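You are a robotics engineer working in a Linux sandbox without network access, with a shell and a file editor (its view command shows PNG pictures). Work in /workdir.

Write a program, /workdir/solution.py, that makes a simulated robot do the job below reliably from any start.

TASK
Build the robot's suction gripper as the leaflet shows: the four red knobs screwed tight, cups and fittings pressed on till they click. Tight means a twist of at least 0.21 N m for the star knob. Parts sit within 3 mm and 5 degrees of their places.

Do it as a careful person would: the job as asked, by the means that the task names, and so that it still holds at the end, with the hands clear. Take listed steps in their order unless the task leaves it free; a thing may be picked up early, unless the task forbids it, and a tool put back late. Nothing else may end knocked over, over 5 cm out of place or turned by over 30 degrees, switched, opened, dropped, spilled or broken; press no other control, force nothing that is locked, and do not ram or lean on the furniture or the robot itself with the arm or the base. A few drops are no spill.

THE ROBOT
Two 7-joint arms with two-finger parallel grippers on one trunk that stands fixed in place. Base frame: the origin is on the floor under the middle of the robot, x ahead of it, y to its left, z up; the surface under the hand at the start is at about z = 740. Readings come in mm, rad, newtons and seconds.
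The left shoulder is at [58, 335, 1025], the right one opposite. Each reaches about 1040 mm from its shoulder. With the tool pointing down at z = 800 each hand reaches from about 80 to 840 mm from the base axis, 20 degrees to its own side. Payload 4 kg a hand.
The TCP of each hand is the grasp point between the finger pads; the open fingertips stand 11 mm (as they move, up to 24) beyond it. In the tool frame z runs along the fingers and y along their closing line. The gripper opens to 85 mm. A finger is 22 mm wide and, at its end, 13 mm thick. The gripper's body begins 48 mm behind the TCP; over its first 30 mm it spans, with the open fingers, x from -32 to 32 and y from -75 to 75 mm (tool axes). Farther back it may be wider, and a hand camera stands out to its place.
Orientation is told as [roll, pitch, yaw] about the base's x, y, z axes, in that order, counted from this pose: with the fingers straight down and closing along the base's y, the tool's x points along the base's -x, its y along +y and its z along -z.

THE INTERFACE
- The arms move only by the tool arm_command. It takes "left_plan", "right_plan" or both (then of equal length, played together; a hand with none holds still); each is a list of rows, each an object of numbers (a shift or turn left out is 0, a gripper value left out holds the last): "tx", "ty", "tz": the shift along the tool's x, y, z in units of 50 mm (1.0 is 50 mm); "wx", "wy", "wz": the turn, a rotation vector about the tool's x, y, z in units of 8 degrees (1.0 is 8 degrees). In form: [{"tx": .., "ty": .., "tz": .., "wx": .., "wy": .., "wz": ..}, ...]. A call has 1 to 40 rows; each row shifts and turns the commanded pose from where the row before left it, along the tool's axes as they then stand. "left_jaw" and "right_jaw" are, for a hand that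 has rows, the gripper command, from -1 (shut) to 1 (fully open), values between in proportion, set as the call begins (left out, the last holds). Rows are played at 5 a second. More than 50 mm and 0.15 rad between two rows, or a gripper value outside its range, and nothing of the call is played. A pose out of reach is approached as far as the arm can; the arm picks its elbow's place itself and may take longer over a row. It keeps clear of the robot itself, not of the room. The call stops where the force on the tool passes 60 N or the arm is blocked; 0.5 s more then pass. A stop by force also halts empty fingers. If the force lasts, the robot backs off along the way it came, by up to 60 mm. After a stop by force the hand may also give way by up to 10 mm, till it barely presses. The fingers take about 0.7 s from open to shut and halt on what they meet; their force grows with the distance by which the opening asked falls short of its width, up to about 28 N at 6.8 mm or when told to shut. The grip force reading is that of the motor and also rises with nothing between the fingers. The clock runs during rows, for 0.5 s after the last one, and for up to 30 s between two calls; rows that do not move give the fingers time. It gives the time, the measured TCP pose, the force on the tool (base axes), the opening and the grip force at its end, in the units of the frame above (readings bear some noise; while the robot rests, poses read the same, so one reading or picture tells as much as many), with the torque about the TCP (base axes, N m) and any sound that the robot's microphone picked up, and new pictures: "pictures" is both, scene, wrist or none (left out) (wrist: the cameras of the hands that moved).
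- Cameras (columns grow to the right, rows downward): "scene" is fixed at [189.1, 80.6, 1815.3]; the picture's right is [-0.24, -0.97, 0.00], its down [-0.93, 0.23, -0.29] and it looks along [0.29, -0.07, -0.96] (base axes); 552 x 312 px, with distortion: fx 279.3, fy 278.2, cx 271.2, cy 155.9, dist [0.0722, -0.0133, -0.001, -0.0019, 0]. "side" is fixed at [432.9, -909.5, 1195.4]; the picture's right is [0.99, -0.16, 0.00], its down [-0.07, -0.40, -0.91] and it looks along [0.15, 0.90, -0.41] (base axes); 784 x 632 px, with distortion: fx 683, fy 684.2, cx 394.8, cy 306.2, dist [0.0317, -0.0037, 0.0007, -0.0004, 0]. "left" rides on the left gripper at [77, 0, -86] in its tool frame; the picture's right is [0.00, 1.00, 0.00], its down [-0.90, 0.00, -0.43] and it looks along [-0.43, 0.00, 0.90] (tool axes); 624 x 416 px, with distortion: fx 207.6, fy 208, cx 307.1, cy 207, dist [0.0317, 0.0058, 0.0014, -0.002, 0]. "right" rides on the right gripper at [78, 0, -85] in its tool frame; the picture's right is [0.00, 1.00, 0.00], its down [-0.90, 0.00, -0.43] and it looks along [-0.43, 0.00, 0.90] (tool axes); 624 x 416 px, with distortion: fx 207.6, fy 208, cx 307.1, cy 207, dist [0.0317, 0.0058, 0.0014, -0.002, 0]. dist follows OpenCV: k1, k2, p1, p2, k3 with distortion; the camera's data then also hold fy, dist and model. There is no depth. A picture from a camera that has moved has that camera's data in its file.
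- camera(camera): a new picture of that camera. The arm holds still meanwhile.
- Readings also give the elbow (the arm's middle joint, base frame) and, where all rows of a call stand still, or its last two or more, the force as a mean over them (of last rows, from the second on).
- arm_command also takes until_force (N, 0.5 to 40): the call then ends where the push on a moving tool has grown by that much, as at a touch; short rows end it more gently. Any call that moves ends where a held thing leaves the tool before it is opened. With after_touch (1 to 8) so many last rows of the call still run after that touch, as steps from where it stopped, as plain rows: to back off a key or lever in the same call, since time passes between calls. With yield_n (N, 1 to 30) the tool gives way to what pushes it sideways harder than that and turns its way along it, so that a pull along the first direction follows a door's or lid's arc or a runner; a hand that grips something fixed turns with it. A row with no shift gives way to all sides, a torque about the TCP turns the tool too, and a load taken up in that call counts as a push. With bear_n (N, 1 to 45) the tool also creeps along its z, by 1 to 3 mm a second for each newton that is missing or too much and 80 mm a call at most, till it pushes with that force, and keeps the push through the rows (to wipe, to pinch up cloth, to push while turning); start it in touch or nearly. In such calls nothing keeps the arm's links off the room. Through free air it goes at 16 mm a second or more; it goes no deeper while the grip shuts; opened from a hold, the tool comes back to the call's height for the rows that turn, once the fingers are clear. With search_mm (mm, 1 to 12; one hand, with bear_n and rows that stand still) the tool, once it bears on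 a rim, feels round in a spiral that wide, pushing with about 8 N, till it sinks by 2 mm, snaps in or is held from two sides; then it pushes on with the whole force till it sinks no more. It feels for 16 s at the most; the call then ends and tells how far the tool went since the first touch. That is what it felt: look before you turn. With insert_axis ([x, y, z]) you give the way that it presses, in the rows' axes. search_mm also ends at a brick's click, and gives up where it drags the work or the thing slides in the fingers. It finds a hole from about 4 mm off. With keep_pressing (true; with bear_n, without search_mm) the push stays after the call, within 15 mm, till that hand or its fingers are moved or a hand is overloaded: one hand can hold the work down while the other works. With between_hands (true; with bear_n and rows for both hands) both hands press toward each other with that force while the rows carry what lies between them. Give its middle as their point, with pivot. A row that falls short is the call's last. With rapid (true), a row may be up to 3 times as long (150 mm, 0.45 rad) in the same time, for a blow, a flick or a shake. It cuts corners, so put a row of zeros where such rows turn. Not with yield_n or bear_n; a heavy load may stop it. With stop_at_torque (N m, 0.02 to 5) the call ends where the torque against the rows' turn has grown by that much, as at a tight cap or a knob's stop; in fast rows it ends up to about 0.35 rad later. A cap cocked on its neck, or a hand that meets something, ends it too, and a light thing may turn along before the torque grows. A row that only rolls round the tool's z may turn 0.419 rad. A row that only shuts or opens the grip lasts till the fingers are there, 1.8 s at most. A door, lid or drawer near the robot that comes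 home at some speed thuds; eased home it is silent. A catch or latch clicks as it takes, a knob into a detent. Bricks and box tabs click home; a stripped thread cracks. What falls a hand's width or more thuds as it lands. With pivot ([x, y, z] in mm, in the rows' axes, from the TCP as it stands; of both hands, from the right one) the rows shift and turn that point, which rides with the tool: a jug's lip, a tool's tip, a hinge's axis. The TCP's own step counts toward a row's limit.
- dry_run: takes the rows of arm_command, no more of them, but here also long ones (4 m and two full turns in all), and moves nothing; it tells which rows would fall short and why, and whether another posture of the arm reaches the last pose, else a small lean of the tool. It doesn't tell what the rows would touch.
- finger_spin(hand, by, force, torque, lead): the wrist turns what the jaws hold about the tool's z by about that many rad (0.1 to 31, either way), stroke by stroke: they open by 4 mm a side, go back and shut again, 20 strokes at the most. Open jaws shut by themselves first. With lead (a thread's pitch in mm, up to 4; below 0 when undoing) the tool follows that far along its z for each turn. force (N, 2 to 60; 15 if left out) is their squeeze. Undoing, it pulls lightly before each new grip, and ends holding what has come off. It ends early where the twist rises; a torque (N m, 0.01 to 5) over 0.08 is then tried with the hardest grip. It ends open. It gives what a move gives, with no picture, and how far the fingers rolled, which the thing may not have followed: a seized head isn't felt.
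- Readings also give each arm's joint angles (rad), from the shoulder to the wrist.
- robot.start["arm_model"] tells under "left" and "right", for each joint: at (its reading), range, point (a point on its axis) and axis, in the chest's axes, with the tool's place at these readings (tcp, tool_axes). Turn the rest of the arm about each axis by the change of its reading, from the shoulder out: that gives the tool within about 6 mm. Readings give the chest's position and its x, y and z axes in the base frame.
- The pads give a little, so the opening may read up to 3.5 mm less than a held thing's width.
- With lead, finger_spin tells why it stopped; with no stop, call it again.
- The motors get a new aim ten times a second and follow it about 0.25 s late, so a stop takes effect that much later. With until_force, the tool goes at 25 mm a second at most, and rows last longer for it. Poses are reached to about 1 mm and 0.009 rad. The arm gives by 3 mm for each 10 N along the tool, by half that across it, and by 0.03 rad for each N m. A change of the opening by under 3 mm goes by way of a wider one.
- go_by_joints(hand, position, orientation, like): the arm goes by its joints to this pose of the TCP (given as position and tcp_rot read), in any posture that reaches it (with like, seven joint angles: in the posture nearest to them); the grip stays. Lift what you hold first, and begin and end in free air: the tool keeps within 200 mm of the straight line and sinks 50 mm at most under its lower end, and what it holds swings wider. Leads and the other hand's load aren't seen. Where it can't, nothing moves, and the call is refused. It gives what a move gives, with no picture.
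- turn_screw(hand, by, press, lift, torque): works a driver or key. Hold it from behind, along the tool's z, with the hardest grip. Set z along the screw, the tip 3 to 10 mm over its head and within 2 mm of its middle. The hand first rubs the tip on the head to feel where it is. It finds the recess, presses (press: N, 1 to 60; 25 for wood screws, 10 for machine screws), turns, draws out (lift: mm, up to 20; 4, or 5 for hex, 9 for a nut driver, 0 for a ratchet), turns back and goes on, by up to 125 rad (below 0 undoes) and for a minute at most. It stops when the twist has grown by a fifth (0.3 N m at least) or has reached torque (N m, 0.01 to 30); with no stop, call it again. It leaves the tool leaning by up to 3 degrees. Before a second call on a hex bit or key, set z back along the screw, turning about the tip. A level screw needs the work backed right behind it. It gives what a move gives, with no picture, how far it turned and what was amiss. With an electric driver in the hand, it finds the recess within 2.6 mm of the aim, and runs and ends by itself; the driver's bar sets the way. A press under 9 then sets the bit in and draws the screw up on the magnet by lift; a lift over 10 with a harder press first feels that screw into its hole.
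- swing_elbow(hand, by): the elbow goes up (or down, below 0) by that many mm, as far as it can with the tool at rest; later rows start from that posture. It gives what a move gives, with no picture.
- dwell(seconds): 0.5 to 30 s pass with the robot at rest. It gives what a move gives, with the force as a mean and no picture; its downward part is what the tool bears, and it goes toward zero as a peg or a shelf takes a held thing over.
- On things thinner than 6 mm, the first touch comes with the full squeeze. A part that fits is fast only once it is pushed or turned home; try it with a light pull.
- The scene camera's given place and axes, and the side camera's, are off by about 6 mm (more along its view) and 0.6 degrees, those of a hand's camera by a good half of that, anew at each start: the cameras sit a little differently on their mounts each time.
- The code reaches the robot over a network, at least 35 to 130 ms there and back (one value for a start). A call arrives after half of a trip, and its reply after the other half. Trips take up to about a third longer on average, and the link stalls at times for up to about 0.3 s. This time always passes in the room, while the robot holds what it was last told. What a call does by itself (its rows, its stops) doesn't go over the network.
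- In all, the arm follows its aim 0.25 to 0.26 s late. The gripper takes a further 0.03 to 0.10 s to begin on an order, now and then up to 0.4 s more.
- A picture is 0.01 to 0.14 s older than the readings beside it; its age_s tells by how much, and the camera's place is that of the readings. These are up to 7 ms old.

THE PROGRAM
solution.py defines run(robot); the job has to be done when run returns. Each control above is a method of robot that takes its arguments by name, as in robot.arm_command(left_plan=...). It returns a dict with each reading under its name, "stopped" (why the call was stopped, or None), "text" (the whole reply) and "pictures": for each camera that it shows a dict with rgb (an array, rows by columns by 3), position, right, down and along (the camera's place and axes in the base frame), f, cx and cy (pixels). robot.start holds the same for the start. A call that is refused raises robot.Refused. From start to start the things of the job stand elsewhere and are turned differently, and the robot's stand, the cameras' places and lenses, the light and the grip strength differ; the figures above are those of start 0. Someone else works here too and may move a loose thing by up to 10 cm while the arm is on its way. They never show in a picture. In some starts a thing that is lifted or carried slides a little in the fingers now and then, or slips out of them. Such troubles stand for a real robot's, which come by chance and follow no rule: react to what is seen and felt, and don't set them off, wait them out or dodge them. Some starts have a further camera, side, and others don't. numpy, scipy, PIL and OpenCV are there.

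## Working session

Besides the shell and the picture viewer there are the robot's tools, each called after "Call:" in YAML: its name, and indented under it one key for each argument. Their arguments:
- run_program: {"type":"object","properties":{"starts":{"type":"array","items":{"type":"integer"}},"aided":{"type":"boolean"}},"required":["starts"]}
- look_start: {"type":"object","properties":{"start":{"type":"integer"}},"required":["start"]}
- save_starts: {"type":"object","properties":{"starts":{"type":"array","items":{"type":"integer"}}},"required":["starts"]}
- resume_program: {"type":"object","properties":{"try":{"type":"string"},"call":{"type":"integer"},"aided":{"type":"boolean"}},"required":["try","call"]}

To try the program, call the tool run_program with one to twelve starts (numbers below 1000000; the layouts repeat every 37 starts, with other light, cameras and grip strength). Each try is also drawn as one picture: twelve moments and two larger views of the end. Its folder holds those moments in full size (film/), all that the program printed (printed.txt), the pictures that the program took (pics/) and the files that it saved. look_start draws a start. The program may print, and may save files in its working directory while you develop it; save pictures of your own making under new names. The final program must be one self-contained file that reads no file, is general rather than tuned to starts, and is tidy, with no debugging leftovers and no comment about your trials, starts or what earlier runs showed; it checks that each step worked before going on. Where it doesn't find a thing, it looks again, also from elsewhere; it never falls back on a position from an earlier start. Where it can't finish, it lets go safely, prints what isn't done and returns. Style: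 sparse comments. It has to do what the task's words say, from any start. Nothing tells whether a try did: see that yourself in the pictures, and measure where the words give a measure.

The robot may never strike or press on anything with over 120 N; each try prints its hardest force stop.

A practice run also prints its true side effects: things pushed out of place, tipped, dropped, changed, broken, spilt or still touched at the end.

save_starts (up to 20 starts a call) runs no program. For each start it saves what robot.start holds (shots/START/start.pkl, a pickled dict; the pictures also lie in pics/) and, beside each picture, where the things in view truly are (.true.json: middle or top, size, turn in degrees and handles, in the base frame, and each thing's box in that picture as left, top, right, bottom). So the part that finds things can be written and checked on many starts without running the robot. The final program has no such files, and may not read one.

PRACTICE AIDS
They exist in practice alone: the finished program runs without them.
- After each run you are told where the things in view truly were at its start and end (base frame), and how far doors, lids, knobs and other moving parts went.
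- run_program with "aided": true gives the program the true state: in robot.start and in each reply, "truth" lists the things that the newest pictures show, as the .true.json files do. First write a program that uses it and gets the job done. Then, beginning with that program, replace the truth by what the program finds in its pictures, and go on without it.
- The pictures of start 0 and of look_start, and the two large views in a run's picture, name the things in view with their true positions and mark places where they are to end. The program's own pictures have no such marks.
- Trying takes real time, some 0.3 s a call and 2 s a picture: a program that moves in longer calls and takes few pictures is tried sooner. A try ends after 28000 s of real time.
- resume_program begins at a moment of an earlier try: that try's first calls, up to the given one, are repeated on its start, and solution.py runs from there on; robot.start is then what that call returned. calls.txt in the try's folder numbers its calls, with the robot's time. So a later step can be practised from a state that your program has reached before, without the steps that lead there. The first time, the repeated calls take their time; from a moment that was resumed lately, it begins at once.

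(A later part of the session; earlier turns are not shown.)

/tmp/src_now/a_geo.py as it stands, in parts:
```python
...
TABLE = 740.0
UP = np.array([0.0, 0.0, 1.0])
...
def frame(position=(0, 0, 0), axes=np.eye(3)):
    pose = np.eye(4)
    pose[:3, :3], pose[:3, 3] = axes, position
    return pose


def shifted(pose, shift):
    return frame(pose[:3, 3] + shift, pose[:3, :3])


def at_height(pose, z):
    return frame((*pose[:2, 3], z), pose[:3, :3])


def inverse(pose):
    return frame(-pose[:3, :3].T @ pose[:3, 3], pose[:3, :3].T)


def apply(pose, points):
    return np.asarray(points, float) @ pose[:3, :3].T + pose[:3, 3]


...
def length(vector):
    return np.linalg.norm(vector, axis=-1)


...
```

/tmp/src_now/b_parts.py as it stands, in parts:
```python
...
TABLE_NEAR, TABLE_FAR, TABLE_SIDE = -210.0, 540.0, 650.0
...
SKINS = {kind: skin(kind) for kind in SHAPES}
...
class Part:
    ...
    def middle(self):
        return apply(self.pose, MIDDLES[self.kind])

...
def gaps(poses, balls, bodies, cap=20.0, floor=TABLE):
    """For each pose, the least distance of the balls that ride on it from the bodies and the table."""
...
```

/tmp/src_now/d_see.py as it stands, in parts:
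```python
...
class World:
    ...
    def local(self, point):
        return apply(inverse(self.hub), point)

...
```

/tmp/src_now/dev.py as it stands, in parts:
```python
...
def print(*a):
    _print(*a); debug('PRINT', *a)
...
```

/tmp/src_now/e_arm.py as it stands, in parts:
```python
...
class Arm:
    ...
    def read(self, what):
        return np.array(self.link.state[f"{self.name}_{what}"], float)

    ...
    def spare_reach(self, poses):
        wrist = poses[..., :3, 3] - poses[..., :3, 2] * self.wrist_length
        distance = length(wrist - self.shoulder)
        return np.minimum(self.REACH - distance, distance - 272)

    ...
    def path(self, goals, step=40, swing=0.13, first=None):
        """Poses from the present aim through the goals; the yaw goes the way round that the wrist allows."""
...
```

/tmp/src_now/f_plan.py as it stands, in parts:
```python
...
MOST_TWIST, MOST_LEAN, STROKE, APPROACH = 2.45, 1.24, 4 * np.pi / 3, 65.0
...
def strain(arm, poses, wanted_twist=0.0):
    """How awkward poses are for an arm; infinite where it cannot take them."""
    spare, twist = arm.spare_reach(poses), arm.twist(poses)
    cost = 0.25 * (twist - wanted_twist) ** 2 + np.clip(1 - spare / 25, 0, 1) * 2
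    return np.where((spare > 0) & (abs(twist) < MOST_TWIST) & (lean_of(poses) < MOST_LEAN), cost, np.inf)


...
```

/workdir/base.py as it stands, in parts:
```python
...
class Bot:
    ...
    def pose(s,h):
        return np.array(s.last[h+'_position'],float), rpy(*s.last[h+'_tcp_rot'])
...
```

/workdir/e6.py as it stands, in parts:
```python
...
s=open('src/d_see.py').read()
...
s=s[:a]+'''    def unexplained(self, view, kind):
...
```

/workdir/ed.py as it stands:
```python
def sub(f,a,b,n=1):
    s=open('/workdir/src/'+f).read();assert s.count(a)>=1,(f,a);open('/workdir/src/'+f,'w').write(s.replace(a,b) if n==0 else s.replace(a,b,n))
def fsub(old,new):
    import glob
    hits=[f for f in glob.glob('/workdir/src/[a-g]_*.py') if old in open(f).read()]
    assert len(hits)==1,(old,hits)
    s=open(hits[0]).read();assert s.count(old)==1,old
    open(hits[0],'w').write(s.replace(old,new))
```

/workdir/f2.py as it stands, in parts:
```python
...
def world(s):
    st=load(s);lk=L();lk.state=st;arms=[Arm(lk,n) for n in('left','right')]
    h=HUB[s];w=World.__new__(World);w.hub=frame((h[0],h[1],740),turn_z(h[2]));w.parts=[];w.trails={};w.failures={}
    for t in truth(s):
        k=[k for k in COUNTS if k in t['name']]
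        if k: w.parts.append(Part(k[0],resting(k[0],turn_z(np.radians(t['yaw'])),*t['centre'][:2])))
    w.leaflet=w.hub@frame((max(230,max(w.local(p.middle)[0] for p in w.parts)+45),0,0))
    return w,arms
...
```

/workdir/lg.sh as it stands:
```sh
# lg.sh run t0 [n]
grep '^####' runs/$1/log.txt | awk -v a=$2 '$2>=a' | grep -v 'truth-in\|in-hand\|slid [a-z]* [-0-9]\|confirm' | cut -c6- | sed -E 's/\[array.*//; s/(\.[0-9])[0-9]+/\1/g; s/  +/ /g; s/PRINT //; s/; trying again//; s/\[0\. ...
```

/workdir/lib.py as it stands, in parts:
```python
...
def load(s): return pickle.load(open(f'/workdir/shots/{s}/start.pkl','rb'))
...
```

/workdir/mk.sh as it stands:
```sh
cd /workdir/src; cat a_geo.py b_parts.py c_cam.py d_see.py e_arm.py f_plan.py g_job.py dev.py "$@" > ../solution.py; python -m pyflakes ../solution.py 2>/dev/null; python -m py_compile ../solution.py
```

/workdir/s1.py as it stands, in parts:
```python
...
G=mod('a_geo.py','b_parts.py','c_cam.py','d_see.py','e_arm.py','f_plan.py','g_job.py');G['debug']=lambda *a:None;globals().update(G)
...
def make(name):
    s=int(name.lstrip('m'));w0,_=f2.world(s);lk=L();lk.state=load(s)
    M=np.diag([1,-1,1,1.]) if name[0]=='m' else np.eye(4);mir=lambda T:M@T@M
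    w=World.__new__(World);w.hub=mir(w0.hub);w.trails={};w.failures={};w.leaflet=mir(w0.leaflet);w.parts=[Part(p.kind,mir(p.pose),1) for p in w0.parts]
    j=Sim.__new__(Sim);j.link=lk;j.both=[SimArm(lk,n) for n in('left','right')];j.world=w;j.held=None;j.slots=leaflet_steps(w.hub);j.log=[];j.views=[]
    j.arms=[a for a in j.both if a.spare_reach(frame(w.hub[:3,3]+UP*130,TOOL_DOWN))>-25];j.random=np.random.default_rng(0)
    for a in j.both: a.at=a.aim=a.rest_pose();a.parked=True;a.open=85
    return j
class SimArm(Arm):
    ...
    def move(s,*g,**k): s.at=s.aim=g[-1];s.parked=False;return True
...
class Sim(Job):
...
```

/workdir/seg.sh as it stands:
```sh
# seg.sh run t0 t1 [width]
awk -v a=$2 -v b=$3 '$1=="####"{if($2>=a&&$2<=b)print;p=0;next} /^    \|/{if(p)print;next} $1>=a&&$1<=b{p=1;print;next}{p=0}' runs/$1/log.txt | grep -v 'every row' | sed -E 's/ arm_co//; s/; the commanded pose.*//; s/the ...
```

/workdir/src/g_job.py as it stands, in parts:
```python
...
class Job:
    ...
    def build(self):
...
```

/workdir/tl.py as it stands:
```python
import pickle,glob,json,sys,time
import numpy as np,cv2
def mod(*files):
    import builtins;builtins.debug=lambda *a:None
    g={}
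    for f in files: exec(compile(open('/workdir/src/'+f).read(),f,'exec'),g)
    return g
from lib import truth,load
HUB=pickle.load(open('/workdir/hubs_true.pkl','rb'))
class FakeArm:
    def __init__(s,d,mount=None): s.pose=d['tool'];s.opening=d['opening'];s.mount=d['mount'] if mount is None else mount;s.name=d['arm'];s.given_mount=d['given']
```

View /workdir/v/a.png

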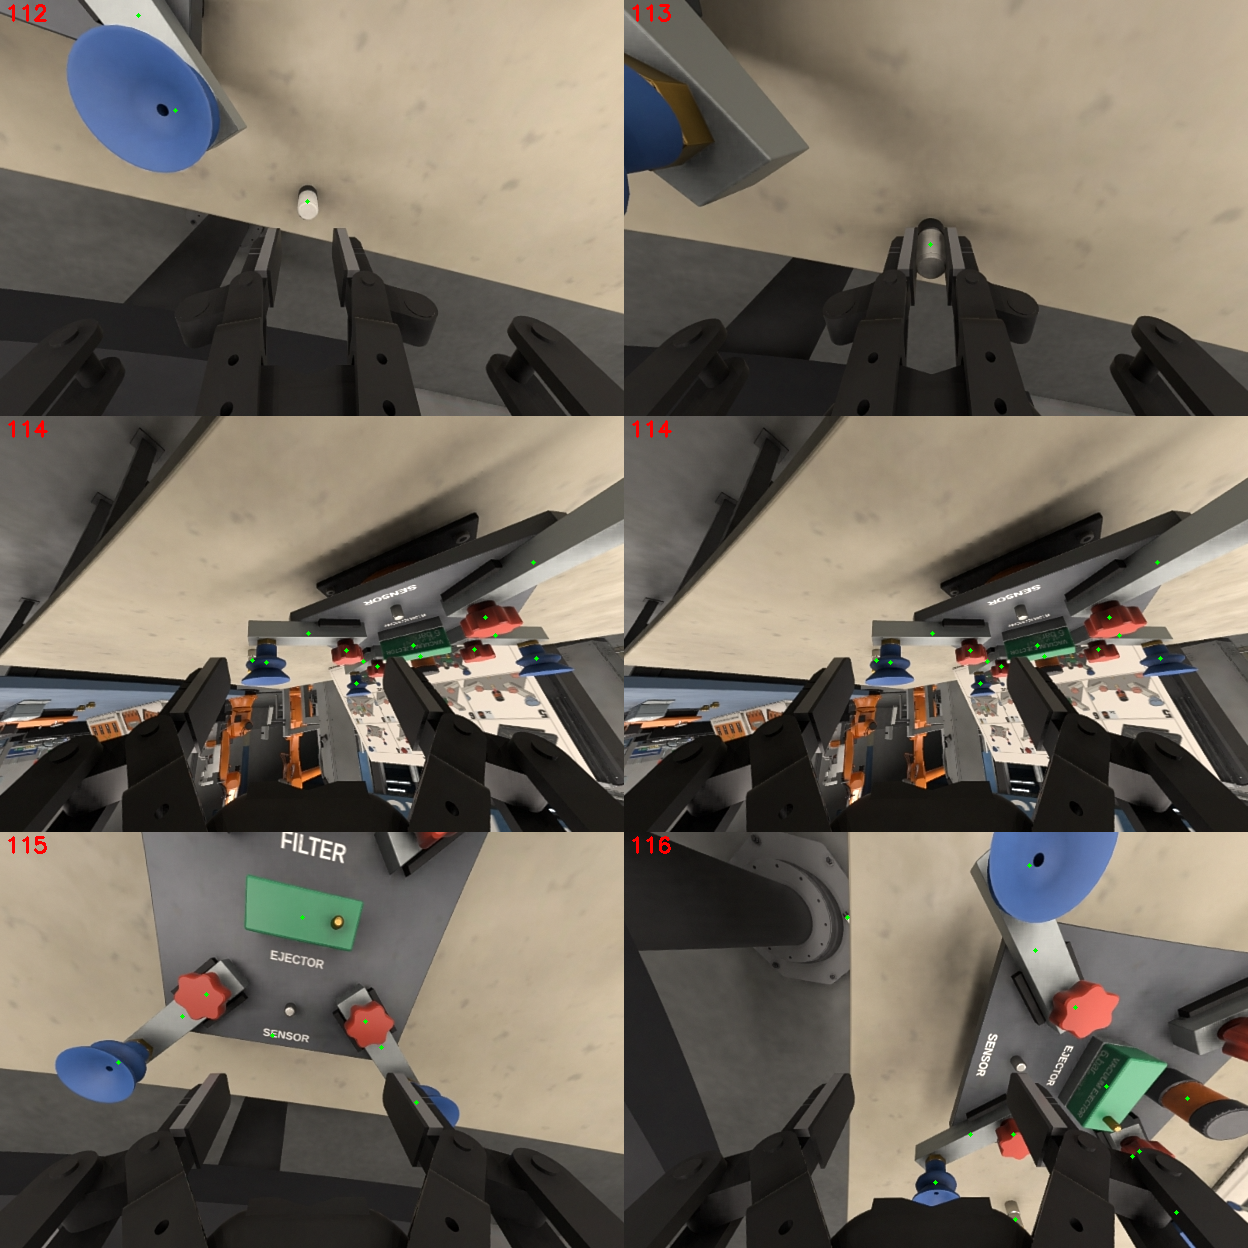

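```bash
cd /workdir; cat > q50.py <<'E'
import glob,re,pickle,numpy as np,sys
rows=[]
for d in sorted(glob.glob('runs/*/log.txt')):
    r=d.split('/')[1]
    if int(r[:3])<20: continue
    try: hub=pickle.load(open(d.replace('log.txt','hub.pkl'),'rb'))
    except Exception: continue
    L=open(d).read().split('\n');last=None;prev=None
    for i,l in enumerate(L):
        m=re.match(r'([\d.]+) (\w+) ([lr]) n(\d+) (\{.*\}) p(\[.*?\])',l)
        if m: prev=last;last=(float(m[1]),np.array(eval(m[6])),m[5])
        m=re.match(r'#### (\d+) PRINT the (\w+) slipped',l)
        if m:
            k=m[2];p=np.linalg.inv(hub)@np.append(last[1],1)
            f=None;n=0
            for l2 in L[i:]:
                m2=re.match(r'#### (\d+) step \w+ %s \[(.*?)\]'%k,l2) 
                m3=re.match(r'#### (\d+) PRINT found %s \[(.*?)\]'%k,l2)
                if m3: f=np.array(m3[2].split(),float);tf=int(m3[1])
                if re.match(r'#### (\d+) PRINT forget %s'%k,l2): f=None
                if ' step ' in l2 and l2.startswith('####') and f is not None: break
            rows.append((k,r,int(m[1]),p[:3],f))
np.set_printoptions(suppress=True,precision=0)
for k,r,t,p,f in sorted(rows,key=lambda x:(x[0],x[3][2])):
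    print(k,r[:3],r[9:],t,p,f, None if f is None else int(np.linalg.norm((f-p)[:2])))
E
python q50.py
```

```text
boom 025 154 169 [-157.   51.   52.] [-144.   66.    9.] 19
boom 037 217 321 [ -8. 351.  53.] [ -9. 350.   9.] 0
boom 037 217 2426 [141. 426.  54.] [142. 415.   9.] 10
boom 036 1 704 [-154.  119.   55.] [-157.  120.    9.] 3
boom 030 177 447 [-125.  141.   56.] [-135.  152.    9.] 14
boom 030 177 2138 [-57. 301.  56.] [-21. 271.   9.] 46
boom 030 177 1818 [ 66. 275.  57.] [ 78. 285.   9.] 15
boom 023 113 320 [  32. -224.   64.] [  28. -196.    9.] 28
boom 030 169 234 [153. 202.  82.] [176.  82.   9.] 122
boom 030 170 344 [182. 317.  83.] [167. 411.   9.] 95
boom 037 170 494 [-62. 319.  87.] [-72. 435.   9.] 116
boom 024 107 550 [-84.  80. 130.] [  4. 137.  43.] 105
boom 023 107 202 [ 91. -88. 131.] [  78. -204.   11.] 116
boom 024 113 562 [-82.  83. 132.] [-107.  136.    9.] 58
boom 023 107 443 [-92.  93. 132.] [-17. 187.  11.] 120
boom 024 118 477 [-88. -91. 133.] [-91. 105.  43.] 195
boom 024 109 351 [ 87.  88. 133.] [ 67. 154.   9.] 69
boom 024 112 449 [112. 187. 133.] [189. 219.  11.] 83
boom 023 132 472 [ 92.  92. 133.] [183. 275.   9.] 203
boom 024 112 241 [ 88.  89. 133.] [ 66. 218.   9.] 130
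boom 030 170 591 [ 61.  82. 133.] [ 21. 236.   9.] 159
boom 023 109 321 [ 89.  88. 133.] [130. 161.   9.] 83
boom 023 118 268 [-89.  91. 133.] [-105.  222.    9.] 131
boom 023 118 352 [-88. -84. 133.] [-15.  21.  71.] 127
boom 023 113 554 [-90. -88. 134.] [142. 370.  11.] 513
boom 024 101 293 [-87. -86. 134.] [-139.   -5.   16.] 95
boom 030 176 351 [147. 159. 134.] [177. 177.   9.] 35
boom 036 1 919 [ -88. -100.  135.] [ -35. -222.   11.] 132
boom 023 112 344 [-91.  91. 135.] [-77. 254.   9.] 163
boom 023 132 579 [-91.  85. 135.] [-23. 156.  11.] 98
boom 037 202 503 [ -7. 219. 135.] [  1. 274.   9.] 54
boom 024 113 467 [ -23. -263.  136.] [ -52. -339.    9.] 81
boom 023 109 464 [-88.  86. 136.] [-92. 114.  16.] 28
boom 030 171 275 [ 73. 129. 136.] [ -5. 138.  11.] 78
boom 023 101 280 [-84. -87. 136.] [-154.  -62.    9.] 73
boom 023 112 242 [ 86.  87. 136.] [-24. 182.   9.] 144
boom 024 118 379 [-83.  82. 137.] [ 93. 238.   9.] 235
boom 024 109 486 [-88.  92. 137.] [ 24. 187.  11.] 147
boom 023 112 844 [ 97. 441. 137.] [117. 452.  11.] 23
boom 024 107 308 [ 93. -89. 138.] [178. -95.   9.] 85
boom 024 112 354 [-89.  89. 138.] [-97. 223.   9.] 133
boom 029 152 192 [137.  30. 140.] [181.  51.  11.] 48
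boom 024 113 277 [-64. -40. 145.] [-112.  133.    9.] 178
boom 025 159 458 [-46. 301. 159.] [-47. 364.   9.] 63
cup 024 118 2449 [-19. 274.  60.] [-10. 262.  15.] 14
cup 024 112 1970 [110. 260.  72.] [101. 221.  20.] 39
cup 020 21 338 [  61. -249.   72.] None None
cup 023 101 1297 [160. 271.  91.] [217. 231.  15.] 69
cup 024 112 1928 [101. 111. 107.] [123. 200.  15.] 91
cup 024 113 1585 [-103. -105.  140.] [ -69. -238.   20.] 137
cup 024 113 1512 [-105. -106.  141.] [  29. -373.   20.] 298
cup 024 109 2807 [-105. -107.  141.] [  59. -181.   15.] 180
cup 024 136 1174 [-106. -105.  142.] [ -30. -126.   15.] 78
cup 024 109 1791 [ 106. -106.  142.] [ 92. -90.  80.] 20
cup 023 101 1261 [107. 105. 143.] [196. 230.  15.] 153
cup 023 132 1388 [ 106. -106.  143.] [ -42. -192.   15.] 171
cup 024 112 2112 [-108.  105.  143.] [-74.  72.  75.] 47
cup 024 113 1329 [106. 107. 143.] [  9. 187.  20.] 125
cup 030 174 1069 [  97. -237.  143.] [ 121. -317.   15.] 83
cup 023 113 1451 [ 108. -105.  143.] [ 102. -241.   15.] 135
cup 030 171 1285 [ 96. 116. 143.] [130. 240.  15.] 128
cup 024 118 2063 [102. 107. 143.] [-10. 262.  15.] 191
cup 023 136 1203 [-106.  105.  144.] [-162.  -37.   15.] 153
cup 024 101 1106 [ 106. -106.  144.] [189. -78.  15.] 87
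cup 030 176 1207 [-205.  -59.  144.] [ -78. -325.   15.] 294
cup 023 118 1929 [107. 106. 145.] [120.  71.  15.] 37
cup 024 140 1195 [106. 108. 146.] [-67.  92.  15.] 174
cup 023 112 1986 [-106. -104.  146.] None None
cup 023 118 2066 [ 105. -105.  147.] [  98. -217.   15.] 112
cup 024 112 2862 [-101.  111.  154.] [-74.  72.  75.] 47
ejector 038 226 1740 [-161. -425.   48.] [-183. -433.   12.] 23
ejector 023 112 2767 [ -0. 268.  56.] [  1. 250.  20.] 17
ejector 023 101 1599 [-126.  210.   58.] [-133.  224.   20.] 15
ejector 023 113 1802 [ -0. -10. 122.] [24. -8. 72.] 24
ejector 024 140 1954 [ -1.   1. 122.] [ -77. -338.   20.] 347
ejector 023 107 1502 [ -3.  14. 123.] [ 10. -40.  90.] 56
ejector 023 136 1435 [ -0.  14. 123.] [ -36. -399.   20.] 414
ejector 023 101 1643 [-12.  35. 124.] [-67. 153.  20.] 130
ejector 038 226 1634 [ -60. -410.  147.] [-116. -383.   12.] 61
ejector 038 226 1707 [-102. -317.  148.] [-167. -422.   12.] 123
filter 030 171 1557 [ 118. -198.   74.] [  87. -184.   14.] 33
filter 021 49 1225 [ -16. -216.  106.] [ -34. -294.   14.] 80
filter 024 113 1728 [ 63.   2. 120.] [-111. -183.   21.] 254
filter 024 140 1552 [ 61.  -4. 120.] None None
filter 023 113 1736 [ 59.  -0. 120.] [ 126. -223.   21.] 232
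filter 021 49 1185 [-21. -44. 149.] [ -10. -104.   14.] 61
knob 025 157 153 [-162.  175.   64.] [-117.  156.   10.] 48
knob 029 186 159 [ -85. -216.  104.] None None
knob 023 101 869 [-51. 145. 106.] [ 30. 257.  10.] 138
knob 023 107 680 [ 54.  53. 130.] [219.  77.  10.] 166
knob 021 44 803 [-114.  130.  131.] [186. 132.  13.] 300
knob 023 118 1369 [-53.  52. 131.] [-26. 122.  10.] 74
knob 024 109 1381 [-53. -54. 132.] None None
knob 030 171 1037 [-178.  219.  133.] [-12. 419.  12.] 259
knob 024 140 1012 [-54. -54. 133.] [ 90. 406.  10.] 481
knob 025 157 682 [  48. -151.  133.] [  11. -175.   14.] 43
knob 024 112 1214 [ 52. -51. 134.] [ -61. -237.   10.] 217
knob 024 118 1336 [ 53. -53. 134.] [-16. -10.  72.] 81
knob 023 101 348 [ 54.  52. 134.] [474. 243.  12.] 461
knob 024 118 1628 [-54.  53. 134.] [101. 150.  10.] 182
knob 023 112 1014 [ 52.  55. 134.] [ 50. 155.  10.] 99
knob 024 140 779 [-52.  51. 134.] [-53. 111.  10.] 59
knob 024 113 1012 [-52.  53. 134.] [-164.  278.   10.] 251
knob 024 101 377 [ 55.  53. 134.] [235. -19.  12.] 193
knob 023 113 1150 [-51. -53. 134.] [-114. -155.   10.] 118
knob 023 112 1276 [ 54. -54. 134.] [-148. -289.   10.] 310
knob 023 118 1000 [ 51. -53. 135.] [-26. 122.  10.] 191
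knob 024 112 953 [ 53.  53. 135.] [217. -38.  10.] 187
knob 024 109 783 [ 52.  52. 135.] [-148.  158.   14.] 226
knob 023 132 687 [ 54.  51. 136.] [ 79. 134.  10.] 86
knob 023 107 1036 [-55.  54. 137.] [-197.  149.   10.] 171
sensor 024 113 1887 [  32. -328.  105.] [  33. -330.   24.] 2
sensor 024 136 1557 [-59.  -0. 129.] [-60.   0.  84.] 1
sensor 024 113 1920 [-60.  -1. 130.] [  56. -246.   10.] 271
sensor 024 101 1505 [-62.  -2. 130.] [  -6. -239.   10.] 243
sensor 023 132 1660 [-60.  -5. 132.] [ -45. -190.   10.] 185
sensor 024 113 2125 [   2. -210.  154.] [  33. -266.   10.] 63
silencer 023 107 2137 [ 106. -234.   62.] [ 108. -230.    9.] 4
silencer 029 161 1238 [  -7. -228.   65.] [ -56. -282.   19.] 72
silencer 038 227 1227 [ -12. -226.   66.] [ -30. -251.    8.] 31
silencer 023 101 1723 [  1. -19. 156.] [  59. -105.    9.] 103
silencer 024 101 1382 [ -2. -18. 156.] [-169. -232.    9.] 270
silencer 023 136 1504 [  0. -17. 158.] [56. 30. 69.] 72
silencer 024 136 1444 [ -0. -19. 159.] [-117. -223.    9.] 235
silencer 038 232 1382 [-157.  -76.  159.] None None
```

```bash
cd /workdir; cp -r src src_bak6; cat > e9.py <<'E'
from ed import fsub
fsub('''def routes(arm, goal, balls, bodies, hub):
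    """Clear ways from the arm's aim to a goal, the lowest first: up, across and down."""
    start = arm.aim

    def gap(first, *goals):
        poses = np.array(arm.path(goals, 12, 0.1, first))
        return gaps(poses, balls, bodies).min() if arm.spare_reach(poses).min() > min(arm.spare_reach(start), 0) - 12 else -np.inf

    leave, arrive = np.minimum(gaps([start, goal], balls, bodies), 2.5) - 2
    if gap(start, goal) > 14:
''','''def lifting_spots(start, goal, hub):
    """Poses beside the hub where it is safer to lift a part than at the start: dropped from high up, it may roll off the table."""
    here, there = apply(inverse(hub), [start[:3, 3], goal[:3, 3]])[:, :2]
    spots = np.vstack([here, np.mgrid[-60:121:30, 160:251:30].reshape(2, -1).T * [1, np.sign(here[1])]])
    rising, crossing = np.exp((TABLE_NEAR - np.array([spots[:, 0], (spots[:, 0] + there[0]) / 2])) / 130) + 0.1
    risk = 100 * rising + length(spots - there) * crossing + 0.06 * length(spots - here)
    return [frame(apply(hub, (*spots[i], start[2, 3] - TABLE)), goal[:3, :3]) for i in np.argsort(risk) if risk[i] < 0.9 * risk[0]]


def routes(arm, goal, balls, bodies, hub, loaded):
    """Clear ways from the arm's aim to a goal, the lowest first: up, across and down."""
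    start = arm.aim

    def gap(first, *goals):
        poses = np.array(arm.path(goals, 12, 0.1, first))
        return gaps(poses, balls, bodies).min() if arm.spare_reach(poses).min() > min(arm.spare_reach(start), 0) - 12 else -np.inf

    def late_lifts():
        spots = (spot for spot in lifting_spots(start, goal, hub) if gap(spot, at_height(spot, goal[2, 3] + 50)) > 14)
        for first, spot in itertools.product((0, 20, 40), itertools.islice(spots, 7)):
            low = [shifted(pose, UP * first) for pose in (start, spot)]
            highs = ([at_height(pose, goal[2, 3] + second) for pose in (spot, goal)] for second in (0, 25, 50))
            if gap(start, low[0]) > leave and gap(*low) > 14:
                yield from ([*low, *high, goal] for high in highs if gap(*high) > 14 and gap(high[1], goal) > arrive)

    leave, arrive = np.minimum(gaps([start, goal], balls, bodies), 2.5) - 2
    if loaded and goal[2, 3] > start[2, 3] + 45:
        yield from itertools.islice(late_lifts(), 2)
    if gap(start, goal) > 14:
''')
fsub('''            spot = apply(hub, (middle[0] - 130, middle[1], z - TABLE))''','''            spot = apply(hub, (max(middle[0] - 130, -60 if loaded else -np.inf), middle[1], z - TABLE))''')
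fsub('''itertools.islice(routes(arm, goal, balls, bodies, self.world.hub), 7)''','''itertools.islice(routes(arm, goal, balls, bodies, self.world.hub, bool(self.held)), 9)''')
fsub('''    cost = length(spots - arm.pose[:3, 3]) + 0.4 * np.hypot(x, y) + 5 * np.maximum((130 if turns else 60) - room, 0)
''','''    cost = length(spots - arm.pose[:3, 3]) + 0.4 * np.hypot(x, y) + 5 * np.maximum((130 if turns else 60) - room, 0)
    cost += 3 * np.maximum(TABLE_NEAR + 130 - x, 0)
''')
E
python e9.py; cat > s12.py <<'E'
# route statistics: s12.py layouts
from s1 import *
import s1
def follow(s,arm,way,opening=None):
    if s.held:
        P=np.array(arm.path(way));L=apply(inverse(s.world.hub),P[:,:3,3]);z=np.array([apply(p@inverse(s.held.hold),SKINS[s.held.part.kind])[:,2].min()-TABLE for p in P])
        e=np.exp(-(L[:,0]+210)/(z+25));tot.append((e.sum(),e.mean(),len(P),z.mean()))
        if V: print(s.held.part.kind,len(P),'%.1f'%e.sum(),[tuple(int(c) for c in s.world.local(p[:3,3])) for p in way])
    arm.move(*way)
Sim.follow=follow
V=len(sys.argv)==2
for name in sys.argv[1:]:
    j=make(name);t0=time.time();G['print']=lambda m:j.log.append('['+m[:44]+']');tot=[]
    try: j.build();r='ok'
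    except (Trouble,Done) as e: r='FAIL '+str(e)
    t=np.array(tot);print(name,r,'%.0fs'%(time.time()-t0),len(t),'sum %.1f mean %.2f rows %.0f z %.0f'%(t[:,0].sum(),t[:,1].sum(),t[:,2].mean(),t[:,3].mean()),' '.join(j.log).replace('. ','.')[:200],flush=True)
E
python s12.py 10; grep -n "def mod" -A8 tl.py lib.py base.py | head -20
```

```text
boom 9 0.0 [(89, 464, 57)]
cup 20 5.7 [(-108, -148, 146), (-10, 300, 146), (-10, 300, 66)]
knob 6 0.0 [(112, 201, 55)]
silencer 12 3.2 [(-131, -52, 112), (-44, -227, 112), (-44, -227, 62)]
knob 18 4.4 [(-127, 70, 139), (74, -212, 139), (81, -220, 59)]
boom 20 1.3 [(-24, 203, 55), (30, 190, 55), (30, 190, 134), (60, 60, 134), (60, 60, 134)]
boom 25 2.6 [(-87, 221, 55), (-30, 190, 55), (-30, 190, 134), (60, -60, 134), (60, -60, 134)]
boom 30 4.5 [(-71, 471, 95), (30, 160, 95), (30, 160, 134), (-60, 60, 134), (-60, 60, 134)]
boom 29 2.7 [(138, 436, 75), (90, 250, 75), (90, 250, 134), (-60, -60, 134), (-60, -60, 134)]
knob 25 0.9 [(85, 317, 53), (60, 160, 53), (60, 160, 133), (53, 53, 133), (53, 53, 133)]
knob 34 0.9 [(90, -225, 53), (120, -190, 53), (120, -190, 133), (53, -53, 133), (53, -53, 133)]
knob 26 4.3 [(-171, 364, 53), (30, 160, 53), (30, 160, 133), (-53, 53, 133), (-53, 53, 133)]
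knob 24 4.7 [(115, 200, 158), (-53, -53, 158), (-53, -53, 133)]
cup 9 0.5 [(148, 66, 142), (105, 106, 142), (105, 106, 142)]
cup 20 2.7 [(-157, -364, 75), (90, -190, 75), (90, -190, 142), (106, -106, 142), (106, -106, 142)]
cup 26 4.9 [(-52, -446, 75), (60, -160, 75), (60, -160, 167), (-106, 106, 167), (-106, 106, 142)]
cup 26 4.4 [(-10, 300, 55), (90, 160, 55), (90, 160, 167), (-106, -106, 167), (-106, -106, 142)]
filter 16 1.8 [(192, -152, 171), (58, -2, 171), (58, -2, 121)]
ejector 23 3.8 [(-120, -242, 97), (120, -160, 97), (120, -160, 172), (0, 14, 172), (0, 14, 122)]
silencer 17 1.8 [(-35, -225, 61), (60, -160, 61), (60, -160, 158), (0, -18, 158), (0, -18, 158)]
sensor 22 2.3 [(61, -304, 65), (60, -160, 65), (60, -160, 156), (-60, 0, 156), (-60, 0, 131)]
10 ok 11s 21 sum 57.4 mean 2.67 rows 21 z 70 boo:l/30 cup:l kno:l sil:r/30 kno:l/30 ................
tl.py:3:def mod(*files):
tl.py-4-    import builtins;builtins.debug=lambda *a:None
tl.py-5-    g={}
tl.py-6-    for f in files: exec(compile(open('/workdir/src/'+f).read(),f,'exec'),g)
tl.py-7-    return g
tl.py-8-from lib import truth,load
tl.py-9-HUB=pickle.load(open('/workdir/hubs_true.pkl','rb'))
tl.py-10-class FakeArm:
tl.py-11-    def __init__(s,d,mount=None): s.pose=d['tool'];s.opening=d['opening'];s.mount=d['mount'] if mount is None else mount;s.name=d['arm'];s.given_mount=d['given']
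```

```bash
cd /workdir; cat > e9.py <<'E'
from ed import fsub
fsub("if risk[i] < 0.9 * risk[0]]","if risk[i] <= risk[0]]")
fsub('"""Poses beside the hub where it is safer to lift a part than at the start: dropped from high up, it may roll off the table."""','"""Where to lift a part to the height of the hub, the safest first: dropped from high up, it may roll off the table."""')
E
python e9.py; sed -e "s#'/workdir/src/'#__import__('os').environ.get('SRC','/workdir/src/')#" -i tl.py; (SRC=/workdir/src_bak6/ python s12.py 0 3 5 6 8 10 12 14 > o1.txt &) ; python s12.py 0 3 5 6 8 10 12 14 > o2.txt; sleep 3; cat o1.txt o2.txt
```

```text
0 ok 6s 18 sum 87.9 mean 4.02 rows 20 z 93 kno:l eje:r ................
3 ok 11s 19 sum 83.2 mean 4.35 rows 17 z 88 kno:l sen:r kno:l ................
5 ok 10s 20 sum 68.5 mean 4.16 rows 16 z 87 kno:l kno:l kno:l/30 cup:r/50 ................
6 ok 6s 17 sum 60.8 mean 3.56 rows 17 z 91 cup:r/50 ................
8 ok 8s 18 sum 107.5 mean 5.19 rows 21 z 95 cup:r kno:l/50 ................
10 ok 12s 21 sum 99.5 mean 5.60 rows 16 z 84 boo:l/30 cup:l kno:l sil:r/30 kno:l/30 ................
12 ok 5s 17 sum 87.6 mean 4.63 rows 18 z 97 boo:l ................
14 ok 15s 20 sum 110.0 mean 5.93 rows 18 z 91 fil:l cup:l cup:r/30 sil:l ................
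0 ok 7s 18 sum 40.7 mean 1.69 rows 26 z 67 kno:l eje:r ................
3 ok 12s 19 sum 52.3 mean 2.26 rows 22 z 69 kno:l sen:r kno:l ................
5 ok 11s 20 sum 48.6 mean 2.62 rows 20 z 69 kno:l kno:l kno:l/30 cup:r/50 ................
6 ok 7s 17 sum 41.3 mean 2.01 rows 22 z 71 cup:r/50 ................
8 ok 10s 18 sum 48.6 mean 1.99 rows 26 z 64 cup:r kno:l/50 ................
10 ok 12s 21 sum 55.4 mean 2.54 rows 21 z 67 boo:l/30 cup:l kno:l sil:r/30 kno:l/30 ................
12 ok 6s 17 sum 42.2 mean 2.01 rows 22 z 70 boo:l ................
14 ok 12s 20 sum 65.1 mean 3.09 rows 22 z 70 fil:l cup:l cup:r/30 sil:l ................
```

```bash
cd /workdir; (python s12.py 14 > o1.txt &) ; python s12.py 5 > o2.txt; sleep 3; cat o1.txt o2.txt | awk '$3>=2.6 || /ok/'
```

```text
filter 12 3.1 [(-117, -57, 125), (-62, -223, 125), (-62, -223, 75)]
cup 16 4.9 [(-133, 22, 144), (8, -251, 144), (8, -251, 64)]
silencer 11 3.4 [(-108, 98, 109), (-112, 226, 109), (-112, 226, 59)]
boom 34 8.2 [(-105, 150, 134), (60, -60, 134), (60, -60, 134)]
knob 24 13.6 [(-199, 36, 133), (-53, 53, 133), (-53, 53, 133)]
knob 28 3.3 [(-125, 345, 53), (120, 160, 53), (120, 160, 158), (-53, -53, 158), (-53, -53, 133)]
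cup 26 3.7 [(-42, -124, 95), (-30, -160, 95), (-30, -160, 142), (105, -106, 142), (105, -106, 142)]
cup 20 2.9 [(165, 350, 55), (-30, 160, 55), (-30, 160, 142), (-106, 106, 142), (-106, 106, 142)]
cup 18 3.0 [(15, -250, 55), (-30, -160, 55), (-30, -160, 142), (-106, -106, 142), (-106, -106, 142)]
silencer 19 2.8 [(-110, 225, 61), (0, 160, 61), (0, 160, 158), (0, -18, 158), (0, -18, 158)]
14 ok 16s 20 sum 65.1 mean 3.09 rows 22 z 70 fil:l cup:l cup:r/30 sil:l ................
knob 15 4.0 [(-129, -67, 109), (-43, -245, 109), (-43, -245, 59)]
boom 19 3.7 [(-137, 286, 55), (-60, 160, 55), (-60, 160, 134), (-60, 60, 134), (-60, 60, 134)]
boom 30 2.9 [(-41, 346, 55), (30, 190, 55), (30, 190, 134), (-60, -60, 134), (-60, -60, 134)]
knob 16 5.0 [(-146, 46, 133), (53, 53, 133), (53, 53, 133)]
knob 37 3.0 [(115, 200, 73), (120, 190, 73), (120, 190, 158), (-53, -53, 158), (-53, -53, 133)]
cup 24 5.8 [(-141, -236, 55), (30, -190, 55), (30, -190, 167), (-106, 106, 167), (-106, 106, 142)]
cup 19 2.7 [(65, -275, 55), (30, -160, 55), (30, -160, 142), (-106, -106, 142), (-106, -106, 142)]
ejector 31 2.8 [(-31, -151, 76), (30, -190, 76), (30, -190, 146), (0, 16, 146), (0, 16, 121)]
silencer 12 5.4 [(-163, -83, 158), (0, -18, 158), (0, -18, 158)]
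5 ok 15s 20 sum 48.6 mean 2.62 rows 20 z 69 kno:l kno:l kno:l/30 cup:r/50 ................
```

```bash
cd /workdir; cat > e9.py <<'E'
from ed import fsub
fsub('''        for poses, wanted in ((part.pose @ holds, 0.0), (places, STROKE / 2 * (kind == "knob"))):
            cost = np.array([strain(arm, poses, wanted) for arm in arms])
''','''        for poses, wanted in ((part.pose @ holds, STROKE * 0.4), (places, STROKE / 2)):
            cost = np.array([strain(arm, poses, wanted * (kind == "knob")) for arm in arms])
''')
E
python e9.py;  (python s12.py 0 3 5 6  > o1.txt &) ; python s12.py 8 10 12 14 > o2.txt; sleep 3; cat o1.txt o2.txt; sh seg.sh 029_start186 150 162; sh lg.sh 029_start186 150 16
```

```text
0 ok 7s 18 sum 40.0 mean 1.76 rows 24 z 69 kno:l eje:r ................
3 ok 12s 19 sum 47.8 mean 2.33 rows 21 z 70 kno:l sen:r kno:l ................
5 ok 11s 20 sum 47.9 mean 2.72 rows 18 z 70 kno:l kno:l kno:l/30 cup:r/50 ................
6 ok 6s 17 sum 41.3 mean 2.09 rows 20 z 73 cup:r/50 ................
8 ok 8s 18 sum 45.7 mean 2.03 rows 24 z 66 cup:r kno:l/50 ................
10 ok 10s 21 sum 54.7 mean 2.64 rows 19 z 69 boo:l/30 cup:l kno:l sil:r/30 kno:l/30 ................
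12 ok 5s 17 sum 42.5 mean 2.11 rows 21 z 73 boo:l ................
14 ok 12s 20 sum 55.9 mean 3.15 rows 20 z 70 fil:l cup:l cup:r/30 sil:l ................
151.2 l n5 {'until_force': 6} p[281.3,423.1,768.9] r[0.006,-0.174,3.053] F[0.3,0.0,-0.3] Tz0.0 w36.6 v20
152.1 l n1 {'left_jaw': -1.0} p[281.3,423.1,769.1] r[0.006,-0.174,3.053] F[-0.6,0.1,-0.3] Tz0.0 w27.2 v20
153.1 l n2 {'pictures': 'wrist'} p[281.3,423.1,769.1] r[0.006,-0.174,3.053] F[0.2,0.7,0.2] Tz-0.02 w27.2 v20
#### 153 in-hand knob match 0.00 [0. 0. 0.] miss [ 0.43  1.41 -1.65]
154.8 l n2 {'until_force': 8} p[281.5,423.0,788.7] r[0.006,-0.174,3.053] F[0.0,0.2,-0.5] Tz0.0 w27.2 v21
157.8 l n13 {} p[325.0,183.7,843.9] r[-0.01,-0.176,2.888] F[-0.5,0.1,0.0] Tz0.01 w0.0 v21
    | stopped in row 12 : the held thing left the tool
159.0 l n1 {'left_jaw': -0.13} p[325.1,183.8,843.9] r[-0.01,-0.174,2.888] F[0.2,-0.1,-0.6] Tz0.0 w36.9 v21
#### 159 PRINT forget knob [-130.44   23.13    9.99]
#### 159 PRINT the knob slipped out of the fingers; trying again.
159 forget knob [-130.4 23.1 9.9]
159 knob slipped out of the fingers.
292 > silencer [87.2 -110.7 19.] blocked 2
297 pick silencer left cost 0.5 lean 10 
319 > sensor [-4.1 -107.0 23.5] blocked 1
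323 pick sensor left cost 1.4 lean 30 [-14.1 -14.1 0.]
346 > boom [-10.9 154.8 9.4] blocked 0
352 pick boom left cost 0.7 lean 0 
371 touch [-0.7 0.7 5.7] [1.6 -1. -0.6]
382 touch [0.0 -0.2 -0.1] [0. 3.6 3.6]
387 mounted boom 0.8 0.6
387 > boom [61.4 479.8 9.4] blocked 0
391 pick boom left cost 0.7 lean 0 
412 touch [0.1 -0.0 0.1] [1.5 -1.7 0.9]
418 mounted boom 0.8 0.6
418 > boom [-145.6 297.3 9.4] blocked 0
```

```bash
cd /workdir; sh mk.sh; (nohup python s12.py $(seq 0 36) > s1a.txt 2>&1 &) ; sleep 1
```

```text
(no output)
```

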